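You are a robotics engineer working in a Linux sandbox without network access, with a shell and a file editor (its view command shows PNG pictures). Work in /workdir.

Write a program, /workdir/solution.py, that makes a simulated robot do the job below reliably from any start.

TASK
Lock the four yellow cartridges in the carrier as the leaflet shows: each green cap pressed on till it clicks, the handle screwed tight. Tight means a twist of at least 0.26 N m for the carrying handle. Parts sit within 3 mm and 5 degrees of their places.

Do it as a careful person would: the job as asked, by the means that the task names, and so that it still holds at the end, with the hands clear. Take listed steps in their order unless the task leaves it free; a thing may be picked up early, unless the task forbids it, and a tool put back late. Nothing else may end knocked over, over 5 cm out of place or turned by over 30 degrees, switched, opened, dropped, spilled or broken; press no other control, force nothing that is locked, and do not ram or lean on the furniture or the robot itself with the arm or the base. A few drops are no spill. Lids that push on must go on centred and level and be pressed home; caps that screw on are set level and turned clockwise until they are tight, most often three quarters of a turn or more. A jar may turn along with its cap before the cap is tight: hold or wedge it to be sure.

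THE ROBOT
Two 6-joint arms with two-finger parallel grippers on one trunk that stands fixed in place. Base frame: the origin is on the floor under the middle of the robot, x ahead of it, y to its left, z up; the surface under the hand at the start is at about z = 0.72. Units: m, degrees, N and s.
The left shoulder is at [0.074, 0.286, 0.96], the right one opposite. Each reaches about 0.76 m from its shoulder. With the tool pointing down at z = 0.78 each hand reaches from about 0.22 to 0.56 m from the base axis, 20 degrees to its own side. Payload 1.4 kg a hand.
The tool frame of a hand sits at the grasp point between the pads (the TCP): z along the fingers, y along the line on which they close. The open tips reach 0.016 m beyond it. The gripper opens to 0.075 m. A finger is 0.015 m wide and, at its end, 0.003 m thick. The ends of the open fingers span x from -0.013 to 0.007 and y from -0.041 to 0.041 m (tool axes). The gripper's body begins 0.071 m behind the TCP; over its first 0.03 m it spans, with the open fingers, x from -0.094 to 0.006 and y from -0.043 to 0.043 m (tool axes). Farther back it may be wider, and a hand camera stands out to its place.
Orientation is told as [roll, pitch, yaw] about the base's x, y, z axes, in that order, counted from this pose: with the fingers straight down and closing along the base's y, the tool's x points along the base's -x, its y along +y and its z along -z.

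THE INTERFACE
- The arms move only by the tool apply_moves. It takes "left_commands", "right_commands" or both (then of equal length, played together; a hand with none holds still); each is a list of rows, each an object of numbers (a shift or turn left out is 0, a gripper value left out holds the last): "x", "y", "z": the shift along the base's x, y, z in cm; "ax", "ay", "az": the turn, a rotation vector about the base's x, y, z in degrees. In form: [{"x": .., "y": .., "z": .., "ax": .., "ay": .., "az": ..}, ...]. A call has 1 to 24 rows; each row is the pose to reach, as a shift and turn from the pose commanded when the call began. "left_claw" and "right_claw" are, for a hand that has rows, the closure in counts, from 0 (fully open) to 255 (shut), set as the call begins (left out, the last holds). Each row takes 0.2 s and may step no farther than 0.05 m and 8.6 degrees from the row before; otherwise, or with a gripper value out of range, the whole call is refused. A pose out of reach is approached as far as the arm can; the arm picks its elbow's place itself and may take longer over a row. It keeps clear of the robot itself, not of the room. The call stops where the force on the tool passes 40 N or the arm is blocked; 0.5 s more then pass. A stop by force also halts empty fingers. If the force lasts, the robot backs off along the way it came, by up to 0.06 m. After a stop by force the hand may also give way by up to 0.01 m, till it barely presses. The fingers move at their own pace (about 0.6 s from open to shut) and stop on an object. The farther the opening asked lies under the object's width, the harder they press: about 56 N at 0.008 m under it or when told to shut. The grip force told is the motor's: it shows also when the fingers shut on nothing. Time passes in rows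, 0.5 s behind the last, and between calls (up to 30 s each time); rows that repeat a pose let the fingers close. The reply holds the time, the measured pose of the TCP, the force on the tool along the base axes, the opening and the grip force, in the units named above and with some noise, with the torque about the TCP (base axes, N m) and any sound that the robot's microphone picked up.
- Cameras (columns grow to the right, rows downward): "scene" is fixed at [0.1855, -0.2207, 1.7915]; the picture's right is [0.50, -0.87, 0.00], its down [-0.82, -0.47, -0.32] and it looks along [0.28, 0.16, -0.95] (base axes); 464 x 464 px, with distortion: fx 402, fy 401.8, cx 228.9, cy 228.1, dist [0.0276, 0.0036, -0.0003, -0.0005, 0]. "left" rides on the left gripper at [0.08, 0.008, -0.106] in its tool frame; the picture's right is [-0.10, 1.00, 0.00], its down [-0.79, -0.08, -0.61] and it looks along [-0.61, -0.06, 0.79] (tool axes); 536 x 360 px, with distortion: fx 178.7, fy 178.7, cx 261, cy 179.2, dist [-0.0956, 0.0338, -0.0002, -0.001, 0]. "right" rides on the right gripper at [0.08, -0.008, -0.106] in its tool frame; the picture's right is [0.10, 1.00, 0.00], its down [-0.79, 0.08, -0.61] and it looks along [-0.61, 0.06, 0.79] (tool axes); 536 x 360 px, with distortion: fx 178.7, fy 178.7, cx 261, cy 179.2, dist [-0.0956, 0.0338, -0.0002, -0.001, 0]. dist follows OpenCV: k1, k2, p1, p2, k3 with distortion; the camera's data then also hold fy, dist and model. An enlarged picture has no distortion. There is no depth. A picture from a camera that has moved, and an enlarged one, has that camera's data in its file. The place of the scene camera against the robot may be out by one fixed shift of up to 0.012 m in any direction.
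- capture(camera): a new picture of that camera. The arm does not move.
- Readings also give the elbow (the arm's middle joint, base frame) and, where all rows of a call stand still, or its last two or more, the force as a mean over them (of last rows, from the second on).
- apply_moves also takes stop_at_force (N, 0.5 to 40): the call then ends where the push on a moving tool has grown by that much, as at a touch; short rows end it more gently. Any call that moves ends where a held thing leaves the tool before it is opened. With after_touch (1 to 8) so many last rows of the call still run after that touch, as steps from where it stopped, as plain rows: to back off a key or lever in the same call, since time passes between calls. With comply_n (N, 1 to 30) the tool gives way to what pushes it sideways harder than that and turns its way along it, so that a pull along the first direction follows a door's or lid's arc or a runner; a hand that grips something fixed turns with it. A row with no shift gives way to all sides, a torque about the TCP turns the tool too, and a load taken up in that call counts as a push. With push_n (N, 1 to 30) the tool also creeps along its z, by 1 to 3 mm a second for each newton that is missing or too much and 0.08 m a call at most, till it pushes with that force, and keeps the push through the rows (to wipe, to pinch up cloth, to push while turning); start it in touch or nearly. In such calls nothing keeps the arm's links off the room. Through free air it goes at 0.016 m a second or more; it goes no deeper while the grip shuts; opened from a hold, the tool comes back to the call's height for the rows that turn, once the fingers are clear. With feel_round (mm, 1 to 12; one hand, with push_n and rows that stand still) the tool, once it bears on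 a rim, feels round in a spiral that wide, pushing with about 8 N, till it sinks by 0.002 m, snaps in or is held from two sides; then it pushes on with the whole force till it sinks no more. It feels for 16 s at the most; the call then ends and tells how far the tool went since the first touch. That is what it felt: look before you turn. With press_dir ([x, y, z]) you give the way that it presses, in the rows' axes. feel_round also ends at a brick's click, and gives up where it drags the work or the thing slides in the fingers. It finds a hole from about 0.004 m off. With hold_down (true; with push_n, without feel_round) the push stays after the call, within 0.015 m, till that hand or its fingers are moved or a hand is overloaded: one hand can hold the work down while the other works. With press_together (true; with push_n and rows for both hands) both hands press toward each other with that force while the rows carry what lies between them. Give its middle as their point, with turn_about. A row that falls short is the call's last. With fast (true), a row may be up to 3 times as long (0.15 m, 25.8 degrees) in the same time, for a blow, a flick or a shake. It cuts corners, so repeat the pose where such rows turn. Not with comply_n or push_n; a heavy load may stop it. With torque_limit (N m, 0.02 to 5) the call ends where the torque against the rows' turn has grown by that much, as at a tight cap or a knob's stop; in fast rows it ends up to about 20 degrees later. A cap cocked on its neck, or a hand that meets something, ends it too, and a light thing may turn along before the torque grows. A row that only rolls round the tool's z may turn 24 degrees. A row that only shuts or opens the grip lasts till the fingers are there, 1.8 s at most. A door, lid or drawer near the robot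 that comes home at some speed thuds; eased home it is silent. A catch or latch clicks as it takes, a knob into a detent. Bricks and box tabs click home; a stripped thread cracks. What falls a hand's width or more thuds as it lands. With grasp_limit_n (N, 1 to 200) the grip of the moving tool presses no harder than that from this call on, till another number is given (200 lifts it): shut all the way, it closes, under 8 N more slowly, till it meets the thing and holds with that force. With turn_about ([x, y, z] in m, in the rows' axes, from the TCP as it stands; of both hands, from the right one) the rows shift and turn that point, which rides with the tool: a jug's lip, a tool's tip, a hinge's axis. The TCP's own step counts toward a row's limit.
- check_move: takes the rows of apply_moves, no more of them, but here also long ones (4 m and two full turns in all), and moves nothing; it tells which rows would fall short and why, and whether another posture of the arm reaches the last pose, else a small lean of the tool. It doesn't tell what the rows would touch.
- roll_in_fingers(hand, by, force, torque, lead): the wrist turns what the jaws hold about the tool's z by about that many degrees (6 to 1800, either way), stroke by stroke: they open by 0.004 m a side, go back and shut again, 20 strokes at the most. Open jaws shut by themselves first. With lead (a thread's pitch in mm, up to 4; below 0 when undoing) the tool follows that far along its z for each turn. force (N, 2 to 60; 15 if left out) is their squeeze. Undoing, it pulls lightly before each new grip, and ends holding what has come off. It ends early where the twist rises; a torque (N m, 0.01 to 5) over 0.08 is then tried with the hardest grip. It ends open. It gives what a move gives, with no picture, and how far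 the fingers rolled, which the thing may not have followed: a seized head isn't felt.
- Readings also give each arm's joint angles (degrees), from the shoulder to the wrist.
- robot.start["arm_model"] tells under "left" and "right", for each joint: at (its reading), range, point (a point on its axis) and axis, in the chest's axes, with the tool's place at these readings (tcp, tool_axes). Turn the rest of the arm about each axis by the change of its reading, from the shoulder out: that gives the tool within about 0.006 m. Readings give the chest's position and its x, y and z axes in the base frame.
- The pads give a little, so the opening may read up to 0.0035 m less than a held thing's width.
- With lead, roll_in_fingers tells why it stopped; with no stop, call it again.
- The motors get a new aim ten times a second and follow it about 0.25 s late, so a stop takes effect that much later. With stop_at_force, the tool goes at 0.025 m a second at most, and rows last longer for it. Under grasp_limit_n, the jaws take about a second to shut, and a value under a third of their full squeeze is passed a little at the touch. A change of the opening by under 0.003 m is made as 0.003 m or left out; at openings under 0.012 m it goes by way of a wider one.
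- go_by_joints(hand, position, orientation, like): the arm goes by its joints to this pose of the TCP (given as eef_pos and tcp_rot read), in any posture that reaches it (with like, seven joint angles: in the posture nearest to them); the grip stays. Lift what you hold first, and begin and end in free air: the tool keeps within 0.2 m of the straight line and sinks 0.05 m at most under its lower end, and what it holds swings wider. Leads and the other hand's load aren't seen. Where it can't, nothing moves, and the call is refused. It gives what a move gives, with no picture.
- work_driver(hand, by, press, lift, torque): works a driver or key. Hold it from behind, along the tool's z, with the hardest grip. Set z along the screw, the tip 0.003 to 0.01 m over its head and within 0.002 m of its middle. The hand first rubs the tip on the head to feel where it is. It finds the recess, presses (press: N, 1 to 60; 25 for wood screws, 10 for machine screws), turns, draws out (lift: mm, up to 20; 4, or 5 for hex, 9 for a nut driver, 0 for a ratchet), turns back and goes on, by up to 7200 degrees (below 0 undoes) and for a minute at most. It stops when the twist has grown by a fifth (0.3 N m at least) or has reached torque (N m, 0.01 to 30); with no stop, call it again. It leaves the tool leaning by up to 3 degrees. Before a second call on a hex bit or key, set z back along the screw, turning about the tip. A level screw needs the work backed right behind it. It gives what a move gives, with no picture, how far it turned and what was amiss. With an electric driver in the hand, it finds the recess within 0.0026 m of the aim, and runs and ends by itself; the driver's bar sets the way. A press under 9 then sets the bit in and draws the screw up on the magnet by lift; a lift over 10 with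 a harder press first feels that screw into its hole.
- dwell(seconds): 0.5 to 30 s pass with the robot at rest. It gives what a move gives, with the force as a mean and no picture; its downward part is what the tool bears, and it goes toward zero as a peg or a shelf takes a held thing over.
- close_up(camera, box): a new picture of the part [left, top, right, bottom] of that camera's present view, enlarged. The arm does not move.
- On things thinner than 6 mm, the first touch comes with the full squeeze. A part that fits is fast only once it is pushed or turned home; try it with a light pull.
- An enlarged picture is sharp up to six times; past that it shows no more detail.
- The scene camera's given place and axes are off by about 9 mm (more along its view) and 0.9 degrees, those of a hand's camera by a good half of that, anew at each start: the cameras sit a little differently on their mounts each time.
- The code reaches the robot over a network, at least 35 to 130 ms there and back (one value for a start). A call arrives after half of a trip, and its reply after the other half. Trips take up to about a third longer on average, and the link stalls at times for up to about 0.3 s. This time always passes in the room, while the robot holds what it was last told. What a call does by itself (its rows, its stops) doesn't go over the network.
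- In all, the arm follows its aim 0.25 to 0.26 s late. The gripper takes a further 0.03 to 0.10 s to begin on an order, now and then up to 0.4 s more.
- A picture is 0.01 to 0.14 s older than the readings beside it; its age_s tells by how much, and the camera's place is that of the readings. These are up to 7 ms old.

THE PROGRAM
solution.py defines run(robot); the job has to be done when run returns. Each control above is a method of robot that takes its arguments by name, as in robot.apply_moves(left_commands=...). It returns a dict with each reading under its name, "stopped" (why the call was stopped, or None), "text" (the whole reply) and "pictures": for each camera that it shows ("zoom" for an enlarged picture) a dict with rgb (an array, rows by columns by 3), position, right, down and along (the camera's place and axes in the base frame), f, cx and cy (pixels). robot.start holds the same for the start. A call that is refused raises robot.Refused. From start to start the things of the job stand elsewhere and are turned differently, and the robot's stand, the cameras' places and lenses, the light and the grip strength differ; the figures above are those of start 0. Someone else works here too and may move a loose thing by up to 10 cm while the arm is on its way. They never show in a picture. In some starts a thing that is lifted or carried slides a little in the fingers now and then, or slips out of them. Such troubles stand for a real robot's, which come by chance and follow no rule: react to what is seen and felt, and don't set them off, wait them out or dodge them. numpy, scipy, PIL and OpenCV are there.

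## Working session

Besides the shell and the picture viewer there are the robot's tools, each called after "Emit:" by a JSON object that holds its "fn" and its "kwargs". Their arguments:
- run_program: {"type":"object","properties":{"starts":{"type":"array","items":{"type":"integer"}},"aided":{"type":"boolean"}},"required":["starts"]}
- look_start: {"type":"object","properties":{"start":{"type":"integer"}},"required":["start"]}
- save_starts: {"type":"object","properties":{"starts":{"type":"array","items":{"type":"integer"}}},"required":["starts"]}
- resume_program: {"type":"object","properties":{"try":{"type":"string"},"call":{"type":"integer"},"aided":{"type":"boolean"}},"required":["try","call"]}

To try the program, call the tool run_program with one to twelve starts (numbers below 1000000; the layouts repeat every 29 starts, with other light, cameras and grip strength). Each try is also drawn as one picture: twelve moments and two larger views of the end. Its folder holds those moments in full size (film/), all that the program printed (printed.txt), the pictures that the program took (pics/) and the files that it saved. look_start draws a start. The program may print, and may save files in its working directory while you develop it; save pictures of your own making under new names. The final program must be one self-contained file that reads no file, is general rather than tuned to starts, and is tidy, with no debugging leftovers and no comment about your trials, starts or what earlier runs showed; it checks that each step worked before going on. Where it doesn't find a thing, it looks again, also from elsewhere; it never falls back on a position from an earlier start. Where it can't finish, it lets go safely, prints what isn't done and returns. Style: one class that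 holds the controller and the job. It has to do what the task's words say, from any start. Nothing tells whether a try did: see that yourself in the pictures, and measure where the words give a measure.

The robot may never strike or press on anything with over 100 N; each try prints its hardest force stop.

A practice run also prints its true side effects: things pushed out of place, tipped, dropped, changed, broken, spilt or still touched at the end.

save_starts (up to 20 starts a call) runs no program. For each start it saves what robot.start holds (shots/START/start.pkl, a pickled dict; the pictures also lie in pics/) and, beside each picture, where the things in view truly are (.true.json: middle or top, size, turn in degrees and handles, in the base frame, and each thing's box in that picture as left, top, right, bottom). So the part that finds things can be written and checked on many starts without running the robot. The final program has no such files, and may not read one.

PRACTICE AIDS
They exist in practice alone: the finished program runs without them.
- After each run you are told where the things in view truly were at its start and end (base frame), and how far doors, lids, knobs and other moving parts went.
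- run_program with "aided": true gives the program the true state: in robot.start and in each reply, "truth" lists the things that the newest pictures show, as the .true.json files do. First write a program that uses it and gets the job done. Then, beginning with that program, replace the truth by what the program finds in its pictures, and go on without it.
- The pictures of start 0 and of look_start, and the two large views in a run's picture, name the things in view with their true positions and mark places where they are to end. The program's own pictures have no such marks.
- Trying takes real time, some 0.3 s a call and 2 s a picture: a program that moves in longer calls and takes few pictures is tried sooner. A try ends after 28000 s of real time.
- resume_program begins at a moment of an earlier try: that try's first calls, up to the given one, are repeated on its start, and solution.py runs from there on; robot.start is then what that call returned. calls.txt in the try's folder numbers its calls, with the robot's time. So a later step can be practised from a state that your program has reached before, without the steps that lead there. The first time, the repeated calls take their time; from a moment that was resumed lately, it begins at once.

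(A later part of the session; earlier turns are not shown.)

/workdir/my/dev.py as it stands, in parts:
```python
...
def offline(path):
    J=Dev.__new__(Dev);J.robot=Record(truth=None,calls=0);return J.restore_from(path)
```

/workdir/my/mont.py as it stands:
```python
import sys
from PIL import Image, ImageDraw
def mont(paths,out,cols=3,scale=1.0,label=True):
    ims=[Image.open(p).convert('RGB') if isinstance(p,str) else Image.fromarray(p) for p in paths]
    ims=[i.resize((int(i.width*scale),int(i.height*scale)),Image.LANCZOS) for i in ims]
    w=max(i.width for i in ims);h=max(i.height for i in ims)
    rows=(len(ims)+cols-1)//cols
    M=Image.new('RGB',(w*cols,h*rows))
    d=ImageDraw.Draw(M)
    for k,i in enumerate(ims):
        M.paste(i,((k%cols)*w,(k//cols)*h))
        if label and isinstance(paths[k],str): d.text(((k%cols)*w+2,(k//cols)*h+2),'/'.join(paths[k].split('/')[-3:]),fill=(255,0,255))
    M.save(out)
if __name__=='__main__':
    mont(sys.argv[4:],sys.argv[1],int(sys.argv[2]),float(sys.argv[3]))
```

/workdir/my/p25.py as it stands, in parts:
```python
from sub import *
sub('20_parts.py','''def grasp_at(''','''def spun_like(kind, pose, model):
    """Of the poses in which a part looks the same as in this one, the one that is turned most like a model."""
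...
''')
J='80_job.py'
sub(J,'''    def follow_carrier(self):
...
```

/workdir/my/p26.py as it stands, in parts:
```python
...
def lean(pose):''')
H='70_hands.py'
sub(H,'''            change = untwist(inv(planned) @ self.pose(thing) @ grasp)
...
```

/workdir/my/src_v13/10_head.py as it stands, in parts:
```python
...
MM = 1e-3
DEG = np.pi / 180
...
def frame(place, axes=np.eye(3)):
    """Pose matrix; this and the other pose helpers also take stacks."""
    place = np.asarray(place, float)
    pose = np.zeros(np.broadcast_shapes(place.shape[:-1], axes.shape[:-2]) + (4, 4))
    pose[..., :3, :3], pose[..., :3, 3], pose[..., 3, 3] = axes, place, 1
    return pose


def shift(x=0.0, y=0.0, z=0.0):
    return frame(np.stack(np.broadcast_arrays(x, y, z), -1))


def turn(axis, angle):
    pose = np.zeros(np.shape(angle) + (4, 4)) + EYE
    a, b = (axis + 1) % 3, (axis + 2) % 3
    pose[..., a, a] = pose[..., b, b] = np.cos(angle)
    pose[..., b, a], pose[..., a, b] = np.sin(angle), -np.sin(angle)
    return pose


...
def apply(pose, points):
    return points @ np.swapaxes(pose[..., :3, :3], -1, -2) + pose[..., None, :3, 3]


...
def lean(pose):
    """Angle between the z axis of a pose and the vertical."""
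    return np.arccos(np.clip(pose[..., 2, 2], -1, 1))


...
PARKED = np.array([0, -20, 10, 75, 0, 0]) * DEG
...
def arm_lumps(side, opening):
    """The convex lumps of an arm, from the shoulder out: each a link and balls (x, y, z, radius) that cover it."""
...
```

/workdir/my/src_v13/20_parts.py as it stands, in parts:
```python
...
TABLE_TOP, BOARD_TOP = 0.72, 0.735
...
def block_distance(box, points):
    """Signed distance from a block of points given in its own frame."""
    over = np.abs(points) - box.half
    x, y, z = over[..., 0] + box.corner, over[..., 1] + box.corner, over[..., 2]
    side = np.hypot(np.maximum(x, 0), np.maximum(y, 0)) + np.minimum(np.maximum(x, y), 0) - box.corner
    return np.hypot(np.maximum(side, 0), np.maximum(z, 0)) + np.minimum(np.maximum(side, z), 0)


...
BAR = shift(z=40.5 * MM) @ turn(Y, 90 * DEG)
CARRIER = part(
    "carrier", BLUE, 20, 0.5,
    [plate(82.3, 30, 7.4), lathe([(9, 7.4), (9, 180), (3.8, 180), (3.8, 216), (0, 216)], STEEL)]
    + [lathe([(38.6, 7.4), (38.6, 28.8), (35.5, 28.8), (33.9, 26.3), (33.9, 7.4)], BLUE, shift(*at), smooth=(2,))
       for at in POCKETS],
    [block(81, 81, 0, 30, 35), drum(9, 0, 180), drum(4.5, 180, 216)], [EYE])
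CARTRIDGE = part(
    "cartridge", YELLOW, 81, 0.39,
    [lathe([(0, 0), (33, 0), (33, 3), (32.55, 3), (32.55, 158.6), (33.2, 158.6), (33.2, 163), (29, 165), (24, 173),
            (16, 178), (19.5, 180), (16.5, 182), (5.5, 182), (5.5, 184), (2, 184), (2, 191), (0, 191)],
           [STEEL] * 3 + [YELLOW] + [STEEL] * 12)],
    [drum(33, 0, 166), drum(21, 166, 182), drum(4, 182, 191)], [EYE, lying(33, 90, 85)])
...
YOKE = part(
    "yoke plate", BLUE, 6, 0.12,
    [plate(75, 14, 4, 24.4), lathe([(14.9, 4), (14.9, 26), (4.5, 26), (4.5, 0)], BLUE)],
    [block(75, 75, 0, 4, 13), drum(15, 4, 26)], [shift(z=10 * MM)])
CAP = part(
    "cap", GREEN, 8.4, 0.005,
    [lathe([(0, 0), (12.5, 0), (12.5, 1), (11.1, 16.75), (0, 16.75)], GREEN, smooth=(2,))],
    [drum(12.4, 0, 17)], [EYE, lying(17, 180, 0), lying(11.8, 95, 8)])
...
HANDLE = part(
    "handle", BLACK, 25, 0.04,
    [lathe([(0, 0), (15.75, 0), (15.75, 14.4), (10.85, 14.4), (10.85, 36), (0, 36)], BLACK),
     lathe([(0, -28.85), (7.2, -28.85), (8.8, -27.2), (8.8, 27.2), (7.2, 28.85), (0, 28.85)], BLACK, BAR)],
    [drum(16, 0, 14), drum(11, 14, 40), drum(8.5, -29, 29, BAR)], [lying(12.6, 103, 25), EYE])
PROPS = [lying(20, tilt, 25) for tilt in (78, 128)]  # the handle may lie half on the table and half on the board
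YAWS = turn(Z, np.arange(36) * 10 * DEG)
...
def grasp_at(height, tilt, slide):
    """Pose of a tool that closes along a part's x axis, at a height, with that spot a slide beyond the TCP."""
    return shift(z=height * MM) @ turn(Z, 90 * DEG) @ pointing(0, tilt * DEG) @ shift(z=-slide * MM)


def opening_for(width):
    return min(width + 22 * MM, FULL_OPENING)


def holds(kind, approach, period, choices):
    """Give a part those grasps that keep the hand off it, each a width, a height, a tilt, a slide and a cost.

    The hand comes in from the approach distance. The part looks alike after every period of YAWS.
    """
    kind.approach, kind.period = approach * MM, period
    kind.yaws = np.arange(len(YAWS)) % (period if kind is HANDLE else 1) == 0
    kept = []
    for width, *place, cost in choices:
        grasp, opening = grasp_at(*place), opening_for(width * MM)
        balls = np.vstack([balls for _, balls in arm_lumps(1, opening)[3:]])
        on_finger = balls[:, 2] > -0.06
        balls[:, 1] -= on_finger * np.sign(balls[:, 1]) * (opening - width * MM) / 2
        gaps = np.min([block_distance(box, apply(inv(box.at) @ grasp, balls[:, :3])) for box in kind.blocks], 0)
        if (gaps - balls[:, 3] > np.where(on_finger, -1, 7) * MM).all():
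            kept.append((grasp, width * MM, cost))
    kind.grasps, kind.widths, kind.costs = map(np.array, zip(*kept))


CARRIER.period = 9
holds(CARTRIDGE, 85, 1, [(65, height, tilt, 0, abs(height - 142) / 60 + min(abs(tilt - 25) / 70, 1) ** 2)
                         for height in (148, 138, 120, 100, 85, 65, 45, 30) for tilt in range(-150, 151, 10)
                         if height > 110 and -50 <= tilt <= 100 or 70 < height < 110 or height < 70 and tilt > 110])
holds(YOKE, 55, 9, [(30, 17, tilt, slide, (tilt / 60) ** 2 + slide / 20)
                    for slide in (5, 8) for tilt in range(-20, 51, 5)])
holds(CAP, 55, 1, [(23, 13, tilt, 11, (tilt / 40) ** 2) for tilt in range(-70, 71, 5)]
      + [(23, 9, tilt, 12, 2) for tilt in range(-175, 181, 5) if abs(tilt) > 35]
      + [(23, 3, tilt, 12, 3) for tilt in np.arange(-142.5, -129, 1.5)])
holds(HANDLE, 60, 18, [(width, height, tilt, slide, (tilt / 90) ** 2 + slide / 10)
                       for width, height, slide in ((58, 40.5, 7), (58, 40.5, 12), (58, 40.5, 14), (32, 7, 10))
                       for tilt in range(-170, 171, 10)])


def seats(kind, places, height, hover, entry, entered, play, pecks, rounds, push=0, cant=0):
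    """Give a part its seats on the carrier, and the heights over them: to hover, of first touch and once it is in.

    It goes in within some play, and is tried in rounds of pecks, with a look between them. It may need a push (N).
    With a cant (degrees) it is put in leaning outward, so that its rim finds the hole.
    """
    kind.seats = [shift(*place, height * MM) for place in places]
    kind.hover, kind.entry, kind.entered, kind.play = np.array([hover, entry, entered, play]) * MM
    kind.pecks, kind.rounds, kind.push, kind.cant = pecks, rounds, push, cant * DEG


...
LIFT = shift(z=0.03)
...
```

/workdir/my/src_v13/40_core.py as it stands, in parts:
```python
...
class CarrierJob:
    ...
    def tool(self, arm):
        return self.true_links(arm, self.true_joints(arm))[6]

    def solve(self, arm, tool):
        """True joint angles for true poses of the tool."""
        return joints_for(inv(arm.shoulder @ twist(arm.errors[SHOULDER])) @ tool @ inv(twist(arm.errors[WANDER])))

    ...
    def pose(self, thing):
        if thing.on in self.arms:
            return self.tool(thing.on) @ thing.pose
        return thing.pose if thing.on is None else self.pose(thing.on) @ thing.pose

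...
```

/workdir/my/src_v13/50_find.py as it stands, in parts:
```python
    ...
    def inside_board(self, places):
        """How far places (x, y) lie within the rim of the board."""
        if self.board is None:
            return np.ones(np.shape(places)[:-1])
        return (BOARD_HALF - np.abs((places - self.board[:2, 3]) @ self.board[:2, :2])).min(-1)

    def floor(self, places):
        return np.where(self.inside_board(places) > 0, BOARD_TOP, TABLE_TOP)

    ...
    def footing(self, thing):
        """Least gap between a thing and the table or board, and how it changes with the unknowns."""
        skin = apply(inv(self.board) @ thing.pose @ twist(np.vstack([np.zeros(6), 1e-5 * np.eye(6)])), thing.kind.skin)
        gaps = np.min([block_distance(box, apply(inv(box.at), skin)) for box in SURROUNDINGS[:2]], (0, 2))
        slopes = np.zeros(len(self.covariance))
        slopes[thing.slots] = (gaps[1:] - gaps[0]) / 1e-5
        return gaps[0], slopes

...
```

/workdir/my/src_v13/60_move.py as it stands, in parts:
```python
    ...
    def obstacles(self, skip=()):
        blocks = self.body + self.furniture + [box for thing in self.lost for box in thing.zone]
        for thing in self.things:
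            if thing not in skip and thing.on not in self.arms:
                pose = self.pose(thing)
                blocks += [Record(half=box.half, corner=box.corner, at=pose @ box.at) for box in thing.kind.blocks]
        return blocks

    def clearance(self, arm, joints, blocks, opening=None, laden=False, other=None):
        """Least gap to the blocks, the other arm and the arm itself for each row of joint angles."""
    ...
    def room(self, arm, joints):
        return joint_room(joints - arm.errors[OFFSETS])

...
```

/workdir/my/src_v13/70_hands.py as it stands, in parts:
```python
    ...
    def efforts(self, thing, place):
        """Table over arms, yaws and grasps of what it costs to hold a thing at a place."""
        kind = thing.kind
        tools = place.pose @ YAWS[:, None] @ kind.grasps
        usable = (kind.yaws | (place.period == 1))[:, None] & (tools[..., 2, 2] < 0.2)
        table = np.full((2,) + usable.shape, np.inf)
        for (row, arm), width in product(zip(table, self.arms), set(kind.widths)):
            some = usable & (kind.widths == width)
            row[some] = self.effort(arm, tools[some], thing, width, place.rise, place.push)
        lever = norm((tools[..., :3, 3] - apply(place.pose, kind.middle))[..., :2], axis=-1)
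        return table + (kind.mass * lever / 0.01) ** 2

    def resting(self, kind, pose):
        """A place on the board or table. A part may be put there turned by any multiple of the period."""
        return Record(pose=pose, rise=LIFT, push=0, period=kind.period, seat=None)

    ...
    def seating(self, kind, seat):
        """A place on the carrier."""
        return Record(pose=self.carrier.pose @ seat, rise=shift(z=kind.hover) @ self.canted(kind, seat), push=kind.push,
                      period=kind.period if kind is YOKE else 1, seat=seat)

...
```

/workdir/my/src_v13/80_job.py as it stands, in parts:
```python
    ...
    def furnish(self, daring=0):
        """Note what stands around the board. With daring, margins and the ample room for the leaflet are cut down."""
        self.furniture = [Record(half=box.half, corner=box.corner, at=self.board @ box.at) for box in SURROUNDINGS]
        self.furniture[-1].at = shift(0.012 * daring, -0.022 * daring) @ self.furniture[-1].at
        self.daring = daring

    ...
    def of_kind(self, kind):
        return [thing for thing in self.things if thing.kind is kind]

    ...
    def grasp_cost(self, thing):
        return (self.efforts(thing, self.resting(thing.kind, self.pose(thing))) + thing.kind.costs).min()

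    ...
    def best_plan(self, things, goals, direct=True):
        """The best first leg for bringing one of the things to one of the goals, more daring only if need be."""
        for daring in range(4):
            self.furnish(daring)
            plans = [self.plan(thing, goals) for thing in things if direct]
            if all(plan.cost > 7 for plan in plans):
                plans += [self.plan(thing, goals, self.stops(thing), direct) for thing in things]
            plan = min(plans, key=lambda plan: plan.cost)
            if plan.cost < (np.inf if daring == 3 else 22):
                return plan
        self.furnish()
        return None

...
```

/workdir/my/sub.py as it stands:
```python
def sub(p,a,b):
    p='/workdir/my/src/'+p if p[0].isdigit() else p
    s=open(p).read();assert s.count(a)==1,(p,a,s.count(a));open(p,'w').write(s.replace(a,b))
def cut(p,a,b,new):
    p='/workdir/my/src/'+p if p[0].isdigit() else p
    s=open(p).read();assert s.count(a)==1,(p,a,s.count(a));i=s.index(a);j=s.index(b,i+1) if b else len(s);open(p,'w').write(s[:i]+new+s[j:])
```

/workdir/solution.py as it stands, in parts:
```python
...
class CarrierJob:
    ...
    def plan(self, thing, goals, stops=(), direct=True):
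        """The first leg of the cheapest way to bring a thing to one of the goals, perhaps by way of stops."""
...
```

View /workdir/my/a.png

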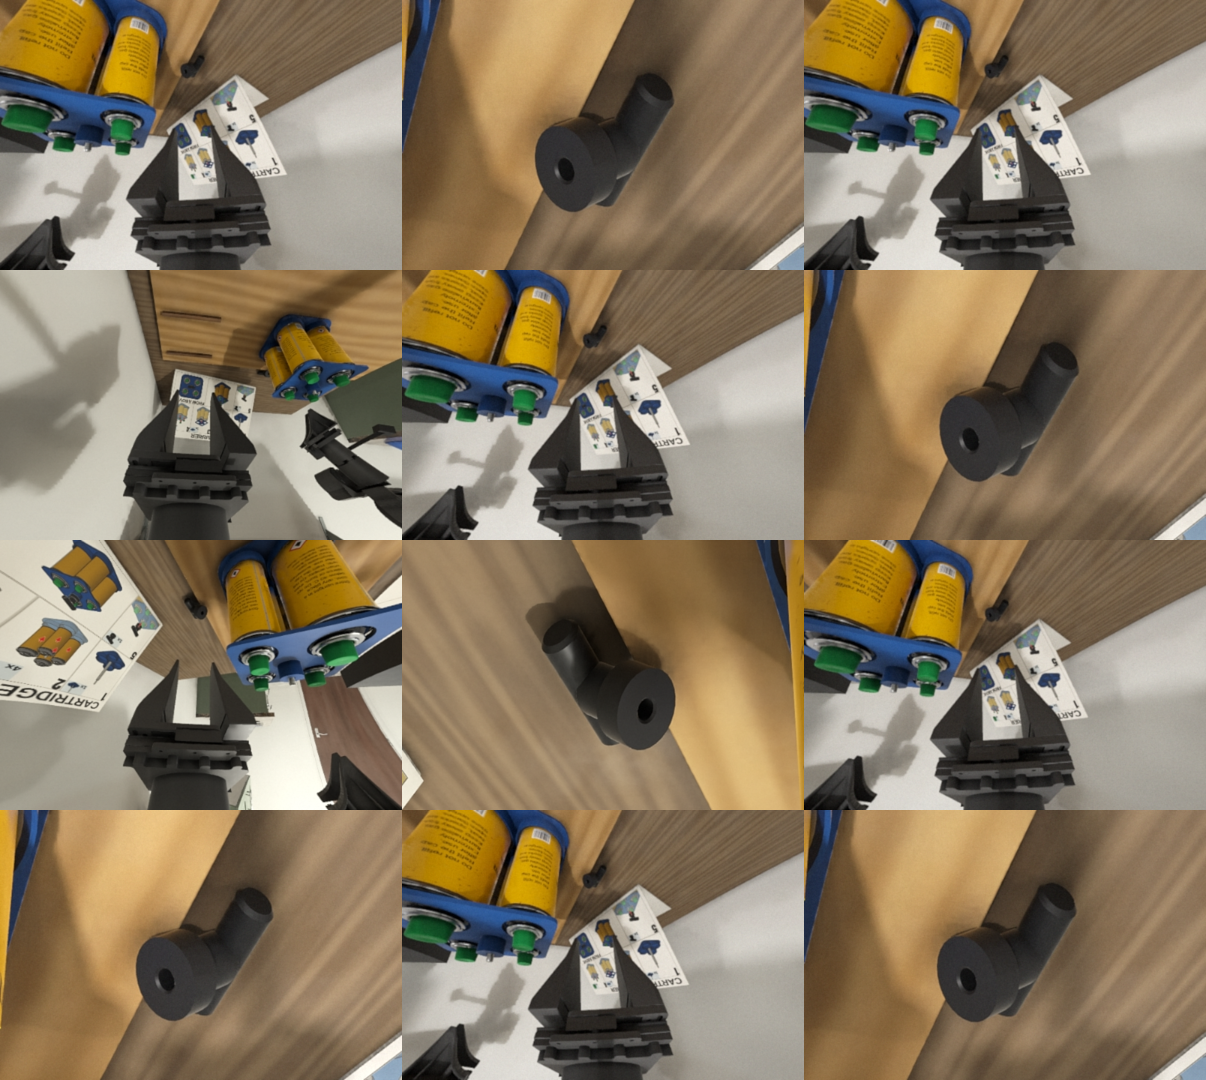

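```bash
cd /workdir/my; export OMP_NUM_THREADS=1; cat sub.py; nproc; cat > t25c.py <<'E'
from dev import *
import sys
def setup(spins,barend):
    ch=[(w,grasp_at(h,t,s),(t/90)**2+s/10) for w,h,s in ((58,40.5,7),(58,40.5,12),(58,40.5,14),(32,7,10)) for t in range(-170,171,10)]
    ch+=[(32,turn(Z,a*DEG)@grasp_at(7,t,10),(t/90)**2+2) for a in spins for t in range(-170,171,10)]
    if barend:
        # z of this frame runs along the bar, outward
        ch+=[(17.6,BAR@turn(Z,a*DEG)@grasp_at(22,t,10),4) for a in range(0,360,20) for t in range(-90,91,15)]
    kept=[]
    for width,grasp,cost in ch:
        opening=opening_for(width*MM)
        balls=np.vstack([b for _,b in arm_lumps(1,opening)[3:]]);on=balls[:,2]>-0.06
        balls[:,1]-=on*np.sign(balls[:,1])*(opening-width*MM)/2
        gaps=np.min([block_distance(box,apply(inv(box.at)@grasp,balls[:,:3])) for box in HANDLE.blocks],0)
        if (gaps-balls[:,3]>np.where(on,-1,7)*MM).all(): kept.append((grasp,width*MM,cost))
    HANDLE.grasps,HANDLE.widths,HANDLE.costs=map(np.array,zip(*kept));return len(kept)
if __name__=='__main__':
  for spins,be in (((),0),((-20,20,-40,40,-60,60,90),0),((),1)):
    print(spins,be,setup(spins,be))
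    for f in ('at0026','at0366'):
        J=offline(f'../runs/049_start25/{f}.pkl');h=J.of_kind(HANDLE)[0]
        for d in (0,2):
            J.furnish(d);t0=time.time()
            t=J.efforts(h,J.resting(HANDLE,J.pose(h)))+HANDLE.costs
            a,y,g=np.unravel_index(t.argmin(),t.shape);tool=J.pose(h)@YAWS[y]@HANDLE.grasps[g]
            print(' ',f,d,round(t.min(),1),np.isfinite(t).sum(),a,HANDLE.widths[g],tool[:3,2].round(2).tolist(),tool[:3,1].round(2).tolist(),round(time.time()-t0,2))
E
python3 t25c.py
```

```text
def sub(p,a,b):
    p='/workdir/my/src/'+p if p[0].isdigit() else p
    s=open(p).read();assert s.count(a)==1,(p,a,s.count(a));open(p,'w').write(s.replace(a,b))
def cut(p,a,b,new):
    p='/workdir/my/src/'+p if p[0].isdigit() else p
    s=open(p).read();assert s.count(a)==1,(p,a,s.count(a));i=s.index(a);j=s.index(b,i+1) if b else len(s);open(p,'w').write(s[:i]+new+s[j:])
1
() 0 130
  at0026 0 inf 0 0 0.058 [0.56, 0.0, -0.83] [0.01, -1.0, 0.0] 0.02
  at0026 2 inf 0 0 0.058 [0.56, 0.0, -0.83] [0.01, -1.0, 0.0] 0.02
  at0366 0 inf 0 0 0.058 [0.59, -0.0, -0.81] [0.0, -1.0, 0.0] 0.03
  at0366 2 inf 0 0 0.058 [0.59, -0.0, -0.81] [0.0, -1.0, 0.0] 0.03
(-20, 20, -40, 40, -60, 60, 90) 0 295
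  at0026 0 inf 0 0 0.058 [0.56, 0.0, -0.83] [0.01, -1.0, 0.0] 0.05
  at0026 2 22.4 2 0 0.032 [0.19, -0.41, -0.89] [-0.47, 0.76, -0.45] 0.05
  at0366 0 inf 0 0 0.058 [0.59, -0.0, -0.81] [0.0, -1.0, 0.0] 0.08
  at0366 2 inf 0 0 0.058 [0.59, -0.0, -0.81] [0.0, -1.0, 0.0] 0.08
() 1 340
  at0026 0 inf 0 0 0.058 [0.56, 0.0, -0.83] [0.01, -1.0, 0.0] 0.04
  at0026 2 inf 0 0 0.058 [0.56, 0.0, -0.83] [0.01, -1.0, 0.0] 0.04
  at0366 0 inf 0 0 0.058 [0.59, -0.0, -0.81] [0.0, -1.0, 0.0] 0.05
  at0366 2 inf 0 0 0.058 [0.59, -0.0, -0.81] [0.0, -1.0, 0.0] 0.05
```

```bash
cd /workdir/my; export OMP_NUM_THREADS=1; cat > t25d.py <<'E'
from dev import *
J=offline('../runs/049_start25/at0026.pkl');h=J.of_kind(HANDLE)[0]
K=offline('../runs/049_start25/at0366.pkl');h.pose=J.carrier.pose@inv(K.carrier.pose)@K.of_kind(HANDLE)[0].pose
J.furnish(2);obs=J.obstacles([h]);n=len(J.body)
def ok(width,grasp):
    opening=opening_for(width*MM)
    balls=np.vstack([b for _,b in arm_lumps(1,opening)[3:]]);on=balls[:,2]>-0.06
    balls[:,1]-=on*np.sign(balls[:,1])*(opening-width*MM)/2
    gaps=np.min([block_distance(box,apply(inv(box.at)@grasp,balls[:,:3])) for box in HANDLE.blocks],0)
    return (gaps-balls[:,3]>np.where(on,-1,7)*MM).all()
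C=[(f'collar a{a} t{t} s{s}',32,turn(Z,a*DEG)@grasp_at(7,t,s)) for a in range(0,360,10) for t in range(-180,180,5) for s in (10,14)]
C+=[(f'stem a{a} t{t} s{s}',21.7,turn(Z,a*DEG)@grasp_at(23,t,s)) for a in range(0,360,10) for t in range(-180,180,5) for s in (10,14)]
C+=[(f'end{e} a{a} t{t} s{s}',17.6,turn(Z,e*np.pi)@BAR@turn(Z,a*DEG)@grasp_at(23,t,s)) for e in (0,1) for a in range(0,360,10) for t in range(-120,121,5) for s in (10,14)]
C+=[(f'skew{k} e{e} t{t} s{s}',58,None,k,e,t,s) for k in (-20,-15,-10,10,15,20) for e in (0,1) for t in range(-180,180,5) for s in (12,)]
res=[]
for c in C:
    name,w,g=c[:3]
    if g is None:
        k,e,t,s=c[3:];tool=J.pose(h)@turn(Z,e*np.pi)@grasp_at(40.5,t,s);m=frame((J.pose(h)@BAR)[:3,3]);tool=m@turn(Z,k*DEG)@inv(m)@tool
    else: tool=J.pose(h)@g
    if tool[2,2]>-0.5 or tool[0,2]<0: continue
    st=np.stack([tool,LIFT@tool,tool@shift(z=-.024),tool@shift(z=-.06)])
    for arm in J.arms:
        j=J.solve(arm,st);room=J.room(arm,j).min()/DEG
        if room<0: continue
        if g is not None and not ok(w,g): continue
        gs=[J.clearance(arm,j,[b],opening_for(w*MM),other=PARKED).min() for b in obs[n:n+10]]
        res.append((min(gs),name,f"{name} {arm.name} room {room:.0f} z{tool[:3,2].round(2).tolist()} y{tool[:3,1].round(2).tolist()} table {gs[0]*1000:.1f} board {gs[1]*1000:.1f} leaf {gs[5]*1000:.1f} carrier {min(gs[6:9])*1000:.1f}"))
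res.sort(key=lambda r:-r[0])
for k in ('collar','stem','end','skew'):
    for r in [r for r in res if r[1].startswith(k)][:8]: print(f'{r[0]*1000:.1f}',r[2])
E
time python3 t25d.py
```

```text
2.8 collar a150 t140 s14 left room 1 z[0.16, -0.33, -0.93] y[-0.35, 0.86, -0.36] table 17.8 board 2.8 leaf 6.0 carrier 13.4
0.3 collar a150 t145 s14 left room 15 z[0.24, -0.29, -0.93] y[-0.35, 0.86, -0.36] table 17.4 board 2.4 leaf 7.7 carrier 0.3
-0.2 collar a140 t140 s14 left room 20 z[0.21, -0.42, -0.88] y[-0.45, 0.76, -0.47] table 14.8 board -0.2 leaf 17.3 carrier 12.3
-0.4 collar a140 t145 s14 left room 28 z[0.28, -0.37, -0.88] y[-0.45, 0.76, -0.47] table 14.8 board -0.2 leaf 21.1 carrier -0.4
-0.7 collar a140 t135 s14 left room 9 z[0.13, -0.46, -0.88] y[-0.45, 0.76, -0.47] table 14.3 board -0.7 leaf 14.4 carrier 24.2
-1.0 collar a150 t140 s10 left room 0 z[0.16, -0.33, -0.93] y[-0.35, 0.86, -0.36] table 14.0 board -1.0 leaf 3.7 carrier 13.5
-1.3 collar a150 t145 s10 left room 14 z[0.24, -0.29, -0.93] y[-0.35, 0.86, -0.36] table 13.7 board -1.3 leaf 6.0 carrier 0.5
-2.2 collar a40 t-150 s14 right room 2 z[0.36, 0.32, -0.88] y[-0.45, -0.77, -0.46] table 14.2 board -0.8 leaf 36.1 carrier -2.2
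0.4 end0 a130 t75 s14 left room 5 z[0.1, -0.26, -0.96] y[-0.99, -0.0, -0.1] table 0.9 board 0.4 leaf 13.1 carrier 46.6
0.2 end0 a130 t80 s14 left room 4 z[0.1, -0.18, -0.98] y[-0.99, -0.0, -0.1] table 1.5 board 0.2 leaf 13.1 carrier 47.1
0.2 end0 a310 t-55 s14 left room 14 z[0.09, -0.58, -0.81] y[0.99, 0.0, 0.1] table 0.2 board 0.4 leaf 10.8 carrier 46.2
-0.1 end0 a310 t-50 s14 left room 19 z[0.08, -0.65, -0.76] y[0.99, 0.0, 0.1] table -0.1 board 0.5 leaf 12.0 carrier 46.5
-0.3 end0 a130 t65 s14 left room 7 z[0.09, -0.43, -0.9] y[-0.99, -0.0, -0.1] table -0.2 board -0.3 leaf 13.3 carrier 46.1
-0.3 end0 a310 t-45 s14 left room 22 z[0.07, -0.71, -0.7] y[0.99, 0.0, 0.1] table -0.3 board -0.1 leaf 12.4 carrier 47.2
-0.4 end0 a130 t70 s14 left room 6 z[0.1, -0.35, -0.93] y[-0.99, -0.0, -0.1] table 0.3 board -0.4 leaf 13.2 carrier 46.3
-0.6 end0 a310 t-40 s14 left room 25 z[0.07, -0.77, -0.64] y[0.99, 0.0, 0.1] table -0.6 board -0.3 leaf 12.8 carrier 48.1
1.1 skew-15 e1 t160 s12 left room 6 z[0.42, -0.12, -0.9] y[0.26, 0.97, -0.0] table 1.1 board 5.2 leaf 4.4 carrier 19.0
1.1 skew-20 e1 t160 s12 left room 7 z[0.41, -0.15, -0.9] y[0.34, 0.94, -0.0] table 1.1 board 2.2 leaf 3.2 carrier 19.0
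0.9 skew-10 e1 t165 s12 left room 20 z[0.51, -0.09, -0.86] y[0.17, 0.98, -0.0] table 0.9 board 6.5 leaf 9.3 carrier 6.7
0.9 skew-15 e1 t165 s12 left room 21 z[0.5, -0.14, -0.86] y[0.26, 0.97, -0.0] table 0.9 board 4.3 leaf 13.7 carrier 6.8
0.9 skew-20 e1 t165 s12 left room 22 z[0.48, -0.18, -0.86] y[0.34, 0.94, -0.0] table 0.9 board 1.4 leaf 13.0 carrier 6.8
0.2 skew-10 e1 t160 s12 left room 5 z[0.43, -0.08, -0.9] y[0.17, 0.98, -0.0] table 1.2 board 8.1 leaf 0.2 carrier 9.2
-5.9 skew-20 e1 t170 s12 left room 33 z[0.55, -0.2, -0.81] y[0.34, 0.94, -0.0] table 0.7 board 0.7 leaf 19.9 carrier -5.9
-6.0 skew-15 e1 t170 s12 left room 32 z[0.57, -0.15, -0.81] y[0.26, 0.97, -0.0] table 0.7 board 2.8 leaf 16.7 carrier -6.0
real	0m7.101s
user	0m7.024s
sys	0m0.060s
```

```bash
cd /workdir/my; export OMP_NUM_THREADS=1; cat > t25e.py <<'E'
from dev import *
def keep(ch):
    kept=[]
    for width,grasp,cost in ch:
        opening=opening_for(width*MM)
        balls=np.vstack([b for _,b in arm_lumps(1,opening)[3:]]);on=balls[:,2]>-0.06
        balls[:,1]-=on*np.sign(balls[:,1])*(opening-width*MM)/2
        gaps=np.min([block_distance(box,apply(inv(box.at)@grasp,balls[:,:3])) for box in HANDLE.blocks],0)
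        if (gaps-balls[:,3]>np.where(on,-1,7)*MM).all(): kept.append((grasp,width*MM,cost))
    return kept
old=list(zip(HANDLE.grasps,HANDLE.widths,HANDLE.costs))
sets={'old':old,
 'end':keep([(17.6,BAR@turn(Z,a*DEG)@grasp_at(23,t,s),4) for a in range(0,360,10) for t in range(-90,91,15) for s in (11,14)]),
 'collar':keep([(32,turn(Z,a*DEG)@grasp_at(7,t,12),4) for a in (-15,15,-30,30,-45,45,-60,60,-75,75,90) for t in range(-170,171,10)])}
print({k:len(v) for k,v in sets.items()})
rng=np.random.default_rng(0)
for f in ('at0026','at0366'):
    J=offline(f'../runs/049_start25/{f}.pkl');h=J.of_kind(HANDLE)[0]
    J.things=[t for t in J.things if t is h or t is J.carrier or t.seat is not None]
    rows=[]
    for i in range(150):
        while True:
            p=np.array([rng.uniform(.42,.6),rng.uniform(-.15,.25)])
            if np.abs(p-J.carrier.pose[:2,3]).max()>.115: break
        ins=J.inside_board(p)
        if abs(ins)<.02:
            s=rng.choice([0,1]);a=rng.uniform(-25,25)
            pose=shift(*p,TABLE_TOP)@turn(Z,(90+a+180*(1-s))*DEG)@PROPS[s]
            if (pose[0,2]>0)!=bool(s): pose=shift(*p,TABLE_TOP)@turn(Z,(90+a+180*s)*DEG)@PROPS[s]
            h.pose=pose
            for _ in range(3): h.pose=shift(z=-J.footing(h)[0])@h.pose
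        else: h.pose=shift(*p,J.floor(p))@turn(Z,rng.uniform(0,7))@HANDLE.rests[0]
        r=[]
        for k,v in sets.items():
            HANDLE.grasps,HANDLE.widths,HANDLE.costs=map(np.array,zip(*v));J.furnish(2)
            r.append(J.grasp_cost(h))
        rows.append([*p,abs(ins)<.02,*r])
    R=np.array(rows,float);c=R[:,3:]
    for name,m in (('flat',R[:,2]==0),('rim',R[:,2]==1)):
        print(f,name,m.sum(),'old',(c[m,0]<22).mean().round(2),'+end',(c[m][:,[0,1]].min(1)<22).mean().round(2),'+collar',(c[m][:,[0,2]].min(1)<22).mean().round(2),'all',(c[m].min(1)<22).mean().round(2),'any finite',np.isfinite(c[m].min(1)).mean().round(2))
    print((R[c.min(1)>=22][:,:2]*1000).round().tolist())
E
time python3 t25e.py
```

```text
{'old': 130, 'end': 854, 'collar': 285}
at0026 flat 104 old 0.8 +end 0.88 +collar 0.88 all 0.92 any finite 0.92
at0026 rim 46 old 0.93 +end 1.0 +collar 1.0 all 1.0 any finite 1.0
[[580.0, -59.0], [588.0, -104.0], [568.0, 84.0], [568.0, 7.0], [598.0, -44.0], [567.0, -63.0], [588.0, 26.0], [581.0, -82.0]]
at0366 flat 103 old 0.65 +end 0.78 +collar 0.81 all 0.87 any finite 0.87
at0366 rim 47 old 0.53 +end 0.87 +collar 0.68 all 0.89 any finite 0.94
[[581.0, 34.0], [552.0, 60.0], [563.0, -17.0], [587.0, -70.0], [561.0, -41.0], [567.0, -101.0], [567.0, -114.0], [599.0, -144.0], [584.0, 11.0], [574.0, -150.0], [580.0, -3.0], [574.0, -78.0], [571.0, 5.0], [562.0, -40.0], [574.0, -119.0], [554.0, -43.0], [577.0, -21.0], [594.0, -13.0]]
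real	0m41.446s
user	0m40.748s
sys	0m0.670s
```

```bash
cd /workdir/my; export OMP_NUM_THREADS=1; python3 - <<'E'
from sub import *
cut('20_parts.py','def holds(kind','def seats(kind','''def holds(kind, approach, period, choices):
    """Give a part those grasps that keep the hand off it, each a width, a pose of the tool and a cost.

    The hand comes in from the approach distance. The part looks alike after every period of YAWS.
    """
    kind.approach, kind.period = approach * MM, period
    kind.yaws = np.arange(len(YAWS)) % (period if kind is HANDLE else 1) == 0
    kept = []
    for width, grasp, cost in choices:
        opening = opening_for(width * MM)
        balls = np.vstack([balls for _, balls in arm_lumps(1, opening)[3:]])
        on_finger = balls[:, 2] > -0.06
        balls[:, 1] -= on_finger * np.sign(balls[:, 1]) * (opening - width * MM) / 2
        gaps = np.min([block_distance(box, apply(inv(box.at) @ grasp, balls[:, :3])) for box in kind.blocks], 0)
        if (gaps - balls[:, 3] > np.where(on_finger, -1, 7) * MM).all():
            kept.append((grasp, width * MM, cost))
    kind.grasps, kind.widths, kind.costs = map(np.array, zip(*kept))


MAKESHIFT = 5  # the cost of a grasp that only serves to get a part out of an awkward place
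CARRIER.period = 9
holds(CARTRIDGE, 85, 1, [(65, grasp_at(height, tilt, 0), abs(height - 142) / 60 + min(abs(tilt - 25) / 70, 1) ** 2)
                         for height in (148, 138, 120, 100, 85, 65, 45, 30) for tilt in range(-150, 151, 10)
                         if height > 110 and -50 <= tilt <= 100 or 70 < height < 110 or height < 70 and tilt > 110])
holds(YOKE, 55, 9, [(30, grasp_at(17, tilt, slide), (tilt / 60) ** 2 + slide / 20)
                    for slide in (5, 8) for tilt in range(-20, 51, 5)])
holds(CAP, 55, 1, [(23, grasp_at(13, tilt, 11), (tilt / 40) ** 2) for tilt in range(-70, 71, 5)]
      + [(23, grasp_at(9, tilt, 12), 2) for tilt in range(-175, 181, 5) if abs(tilt) > 35]
      + [(23, grasp_at(3, tilt, 12), 3) for tilt in np.arange(-142.5, -129, 1.5)])
holds(HANDLE, 60, 18, [(width, grasp_at(height, tilt, slide), (tilt / 90) ** 2 + slide / 10)
                       for width, height, slide in ((58, 40.5, 7), (58, 40.5, 12), (58, 40.5, 14), (32, 7, 10))
                       for tilt in range(-170, 171, 10)]
      + [(32, turn(Z, spin * DEG) @ grasp_at(7, tilt, 12), MAKESHIFT)  # aslant on the socket
         for spin in range(15, 180, 15) for tilt in range(-170, 171, 10)]
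      + [(17.6, BAR @ spin @ grasp_at(22, tilt, slide), MAKESHIFT)  # across one end of the bar
         for spin in YAWS for tilt, slide in ((-85, 11), (-70, 13), (-55, 15), (-40, 15), (55, 14), (70, 13), (85, 11))])


''')
sub('70_hands.py','''        usable = (kind.yaws | (place.period == 1))[:, None] & (tools[..., 2, 2] < 0.2)
''','''        usable = (kind.yaws | (place.period == 1))[:, None] & (tools[..., 2, 2] < 0.2)
        usable &= (kind.costs < MAKESHIFT) | (place.seat is None)
''')
E
python3 build.py; python3 lint.py; cat > t25f.py <<'E'
from dev import *
print(len(HANDLE.grasps),{w:(HANDLE.widths==w).sum() for w in set(HANDLE.widths)})
for f in ('at0026','at0366'):
    J=offline(f'../runs/049_start25/{f}.pkl');h=J.of_kind(HANDLE)[0]
    for d in range(4): J.furnish(d);print(f,d,round(J.grasp_cost(h),1))
    t0=time.time();p=J.best_plan([h],[J.seating(HANDLE,HANDLE.seats[0])])
    if p:
        tool=J.pose(h)@p.grasp
        print(p.arm.name,p.cost,p.width,J.daring,tool[:3,2].round(2).tolist(),tool[:3,1].round(2).tolist(),p.goal.pose[:3,3]*1000,lean(p.goal.pose)/DEG,time.time()-t0)
E
python3 t25f.py
```

```text
2131 lines; 2108 final
unused fn run
unread attrs []
353 121
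triple blank []
no doc ['__init__']
631 {np.float64(0.058): np.int64(105), np.float64(0.0176): np.int64(216), np.float64(0.032): np.int64(310)}
at0026 0 inf
at0026 1 inf
at0026 2 15.3
at0026 3 13.4
right 27.4151114110257 0.0176 3 [0.06, 0.57, -0.82] [-1.0, -0.01, -0.08] [ 393.6 -134.8  772.5] 135.6132360721257 42.43478751182556
at0366 0 inf
at0366 1 inf
at0366 2 14.9
at0366 3 14.1
left 23.13350036021102 0.0176 3 [0.09, -0.58, -0.81] [0.99, 0.0, 0.11] [424.  344.4 771.7] 133.94473989309486 42.22065877914429
```

```bash
cd /workdir/my; export OMP_NUM_THREADS=1; python3 - <<'E'
from sub import *
sub('20_parts.py','''         for spin in YAWS for tilt, slide in ((-85, 11), (-70, 13), (-55, 15), (-40, 15), (55, 14), (70, 13), (85, 11))])
''','''         for tilt, slide in ((-85, 11), (-70, 13), (-55, 15), (-40, 15), (55, 14), (70, 13), (85, 11))
         for spin in YAWS])
''')
sub('80_job.py','''            self.furnish(daring)
            plans = [self.plan(thing, goals) for thing in things if direct]
''','''            self.furnish(daring)
            if min(map(self.grasp_cost, things)) == np.inf:
                continue
            plans = [self.plan(thing, goals) for thing in things if direct]
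''')
E
python3 build.py; python3 lint.py; cp run_all.py ../solution.py
```

```text
2134 lines; 2111 final
unused fn run
unread attrs []
triple blank []
no doc ['__init__']
```

Emit:
{"fn": "run_program", "kwargs": {"starts": [25,54,83,112], "aided": true}}

```text
start 25: the program ran to its end; ended at 773 s after 536 calls; force stops 0; side effects: none; picture: runs/050_start25/film.png
truly, at the start (base frame, m): yellow gas cartridge middle [0.448, 0.212, 0.83], turned 158.0 degrees; yellow gas cartridge middle [0.486, 0.439, 0.83], turned 101.0 degrees; yellow gas cartridge middle [0.269, 0.179, 0.83], turned 118.0 degrees; yellow gas cartridge middle [0.305, 0.307, 0.83], turned 128.0 degrees; yoke plate middle [0.435, -0.315, 0.76], turned -90.0 degrees; carrying handle middle [0.564, 0.022, 0.739], turned 90.0 degrees; green stem cap middle [0.532, -0.093, 0.744], turned 171.0 degrees; green stem cap middle [0.235, -0.06, 0.744], turned 117.0 degrees; green stem cap middle [0.24, -0.263, 0.744], turned -81.0 degrees; green stem cap middle [0.485, -0.149, 0.744], turned 75.0 degrees; carrier base middle [0.405, 0.02, 0.843], turned -90.0 degrees; cartridge board middle [0.385, 0.02, 0.733], turned -90.0 degrees
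truly, at the end (base frame, m): yellow gas cartridge middle [0.445, 0.06, 0.838], turned 58.0 degrees; yellow gas cartridge middle [0.366, 0.06, 0.838], turned 56.0 degrees; yellow gas cartridge middle [0.445, -0.02, 0.838], turned 147.0 degrees; yellow gas cartridge middle [0.365, -0.02, 0.838], turned 138.0 degrees; yoke plate middle [0.405, 0.021, 0.928], turned -90.0 degrees; carrying handle middle [0.405, 0.02, 0.965], turned 25.0 degrees; green stem cap middle [0.445, -0.02, 0.933], turned 144.0 degrees; green stem cap middle [0.366, 0.06, 0.933], turned 157.0 degrees; green stem cap middle [0.445, 0.06, 0.933], turned -27.0 degrees; green stem cap middle [0.365, -0.02, 0.933], turned 102.0 degrees; carrier base middle [0.405, 0.02, 0.843], turned -90.0 degrees
Done: all parts fitted, handle tight.

start 54: the program ran to its end; ended at 772 s after 556 calls; force stops 0; side effects: none; picture: runs/050_start54/film.png
truly, at the start (base frame, m): yellow gas cartridge middle [0.448, 0.212, 0.83], turned 158.0 degrees; yellow gas cartridge middle [0.486, 0.439, 0.83], turned 101.0 degrees; yellow gas cartridge middle [0.269, 0.179, 0.83], turned 118.0 degrees; yellow gas cartridge middle [0.305, 0.307, 0.83], turned 128.0 degrees; yoke plate middle [0.435, -0.315, 0.76], turned -90.0 degrees; carrying handle middle [0.564, 0.022, 0.739], turned 90.0 degrees; green stem cap middle [0.532, -0.093, 0.744], turned 171.0 degrees; green stem cap middle [0.235, -0.06, 0.744], turned 117.0 degrees; green stem cap middle [0.24, -0.263, 0.744], turned -81.0 degrees; green stem cap middle [0.485, -0.149, 0.744], turned 75.0 degrees; carrier base middle [0.405, 0.02, 0.843], turned -90.0 degrees; cartridge board middle [0.385, 0.02, 0.733], turned -90.0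 degrees
truly, at the end (base frame, m): yellow gas cartridge middle [0.445, 0.059, 0.838], turned 65.0 degrees; yellow gas cartridge middle [0.365, 0.061, 0.838], turned 56.0 degrees; yellow gas cartridge middle [0.445, -0.02, 0.838], turned 150.0 degrees; yellow gas cartridge middle [0.365, -0.02, 0.838], turned 139.0 degrees; yoke plate middle [0.405, 0.02, 0.928], turned -90.0 degrees; carrying handle middle [0.405, 0.02, 0.965], turned 24.0 degrees; green stem cap middle [0.445, -0.02, 0.933], turned 144.0 degrees; green stem cap middle [0.365, 0.061, 0.933], turned 153.0 degrees; green stem cap middle [0.445, 0.059, 0.933], turned -26.0 degrees; green stem cap middle [0.365, -0.02, 0.933], turned 102.0 degrees; carrier base middle [0.405, 0.02, 0.843], turned -90.0 degrees
Done: all parts fitted, handle tight.

start 83: the program ran to its end; ended at 857 s after 572 calls; force stops 0; side effects: none; picture: runs/050_start83/film.png
truly, at the start (base frame, m): yellow gas cartridge middle [0.448, 0.212, 0.83], turned 158.0 degrees; yellow gas cartridge middle [0.486, 0.439, 0.83], turned 101.0 degrees; yellow gas cartridge middle [0.269, 0.179, 0.83], turned 118.0 degrees; yellow gas cartridge middle [0.305, 0.307, 0.83], turned 128.0 degrees; yoke plate middle [0.435, -0.315, 0.76], turned -90.0 degrees; carrying handle middle [0.564, 0.022, 0.739], turned 90.0 degrees; green stem cap middle [0.532, -0.093, 0.744], turned 171.0 degrees; green stem cap middle [0.235, -0.06, 0.744], turned 117.0 degrees; green stem cap middle [0.24, -0.263, 0.744], turned -81.0 degrees; green stem cap middle [0.485, -0.149, 0.744], turned 75.0 degrees; carrier base middle [0.405, 0.02, 0.843], turned -90.0 degrees; cartridge board middle [0.385, 0.02, 0.733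], turned -90.0 degrees
truly, at the end (base frame, m): yellow gas cartridge middle [0.446, 0.06, 0.838], turned 66.0 degrees; yellow gas cartridge middle [0.365, 0.06, 0.838], turned 51.0 degrees; yellow gas cartridge middle [0.445, -0.021, 0.838], turned 148.0 degrees; yellow gas cartridge middle [0.364, -0.019, 0.838], turned 137.0 degrees; yoke plate middle [0.406, 0.02, 0.928], turned -90.0 degrees; carrying handle middle [0.405, 0.02, 0.965], turned 113.0 degrees; green stem cap middle [0.445, -0.021, 0.933], turned 148.0 degrees; green stem cap middle [0.365, 0.06, 0.933], turned 153.0 degrees; green stem cap middle [0.446, 0.06, 0.933], turned -12.0 degrees; green stem cap middle [0.364, -0.019, 0.933], turned 66.0 degrees; carrier base middle [0.405, 0.02, 0.843], turned -90.0 degrees
Setback: the cartridge doesn't sit right
Setback: the cap isn't where it was
Setback: the handle slipped out of the fingers
Done: all parts fitted, handle tight.

start 112: the program ran to its end; ended at 854 s after 569 calls; force stops 0; side effects: none; picture: runs/050_start112/film.png
truly, at the start (base frame, m): yellow gas cartridge middle [0.448, 0.212, 0.83], turned 158.0 degrees; yellow gas cartridge middle [0.486, 0.439, 0.83], turned 101.0 degrees; yellow gas cartridge middle [0.269, 0.179, 0.83], turned 118.0 degrees; yellow gas cartridge middle [0.305, 0.307, 0.83], turned 128.0 degrees; yoke plate middle [0.435, -0.315, 0.76], turned -90.0 degrees; carrying handle middle [0.564, 0.022, 0.739], turned 90.0 degrees; green stem cap middle [0.532, -0.093, 0.744], turned 171.0 degrees; green stem cap middle [0.235, -0.06, 0.744], turned 117.0 degrees; green stem cap middle [0.24, -0.263, 0.744], turned -81.0 degrees; green stem cap middle [0.485, -0.149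, 0.744], turned 75.0 degrees; carrier base middle [0.405, 0.02, 0.843], turned -90.0 degrees; cartridge board middle [0.385, 0.02, 0.733], turned -90.0 degrees
truly, at the end (base frame, m): yellow gas cartridge middle [0.447, 0.059, 0.838], turned 63.0 degrees; yellow gas cartridge middle [0.366, 0.059, 0.838], turned 57.0 degrees; yellow gas cartridge middle [0.447, -0.021, 0.838], turned 148.0 degrees; yellow gas cartridge middle [0.366, -0.021, 0.838], turned 139.0 degrees; yoke plate middle [0.406, 0.019, 0.928], turned -91.0 degrees; carrying handle middle [0.406, 0.019, 0.965], turned 21.0 degrees; green stem cap middle [0.447, -0.021, 0.933], turned 140.0 degrees; green stem cap middle [0.366, -0.021, 0.933], turned 93.0 degrees; green stem cap middle [0.447, 0.059, 0.933], turned 16.0 degrees; green stem cap middle [0.366, 0.059, 0.933], turned 107.0 degrees; carrier base middle [0.406, 0.019, 0.843], turned -89.0 degrees
Done: all parts fitted, handle tight.
```

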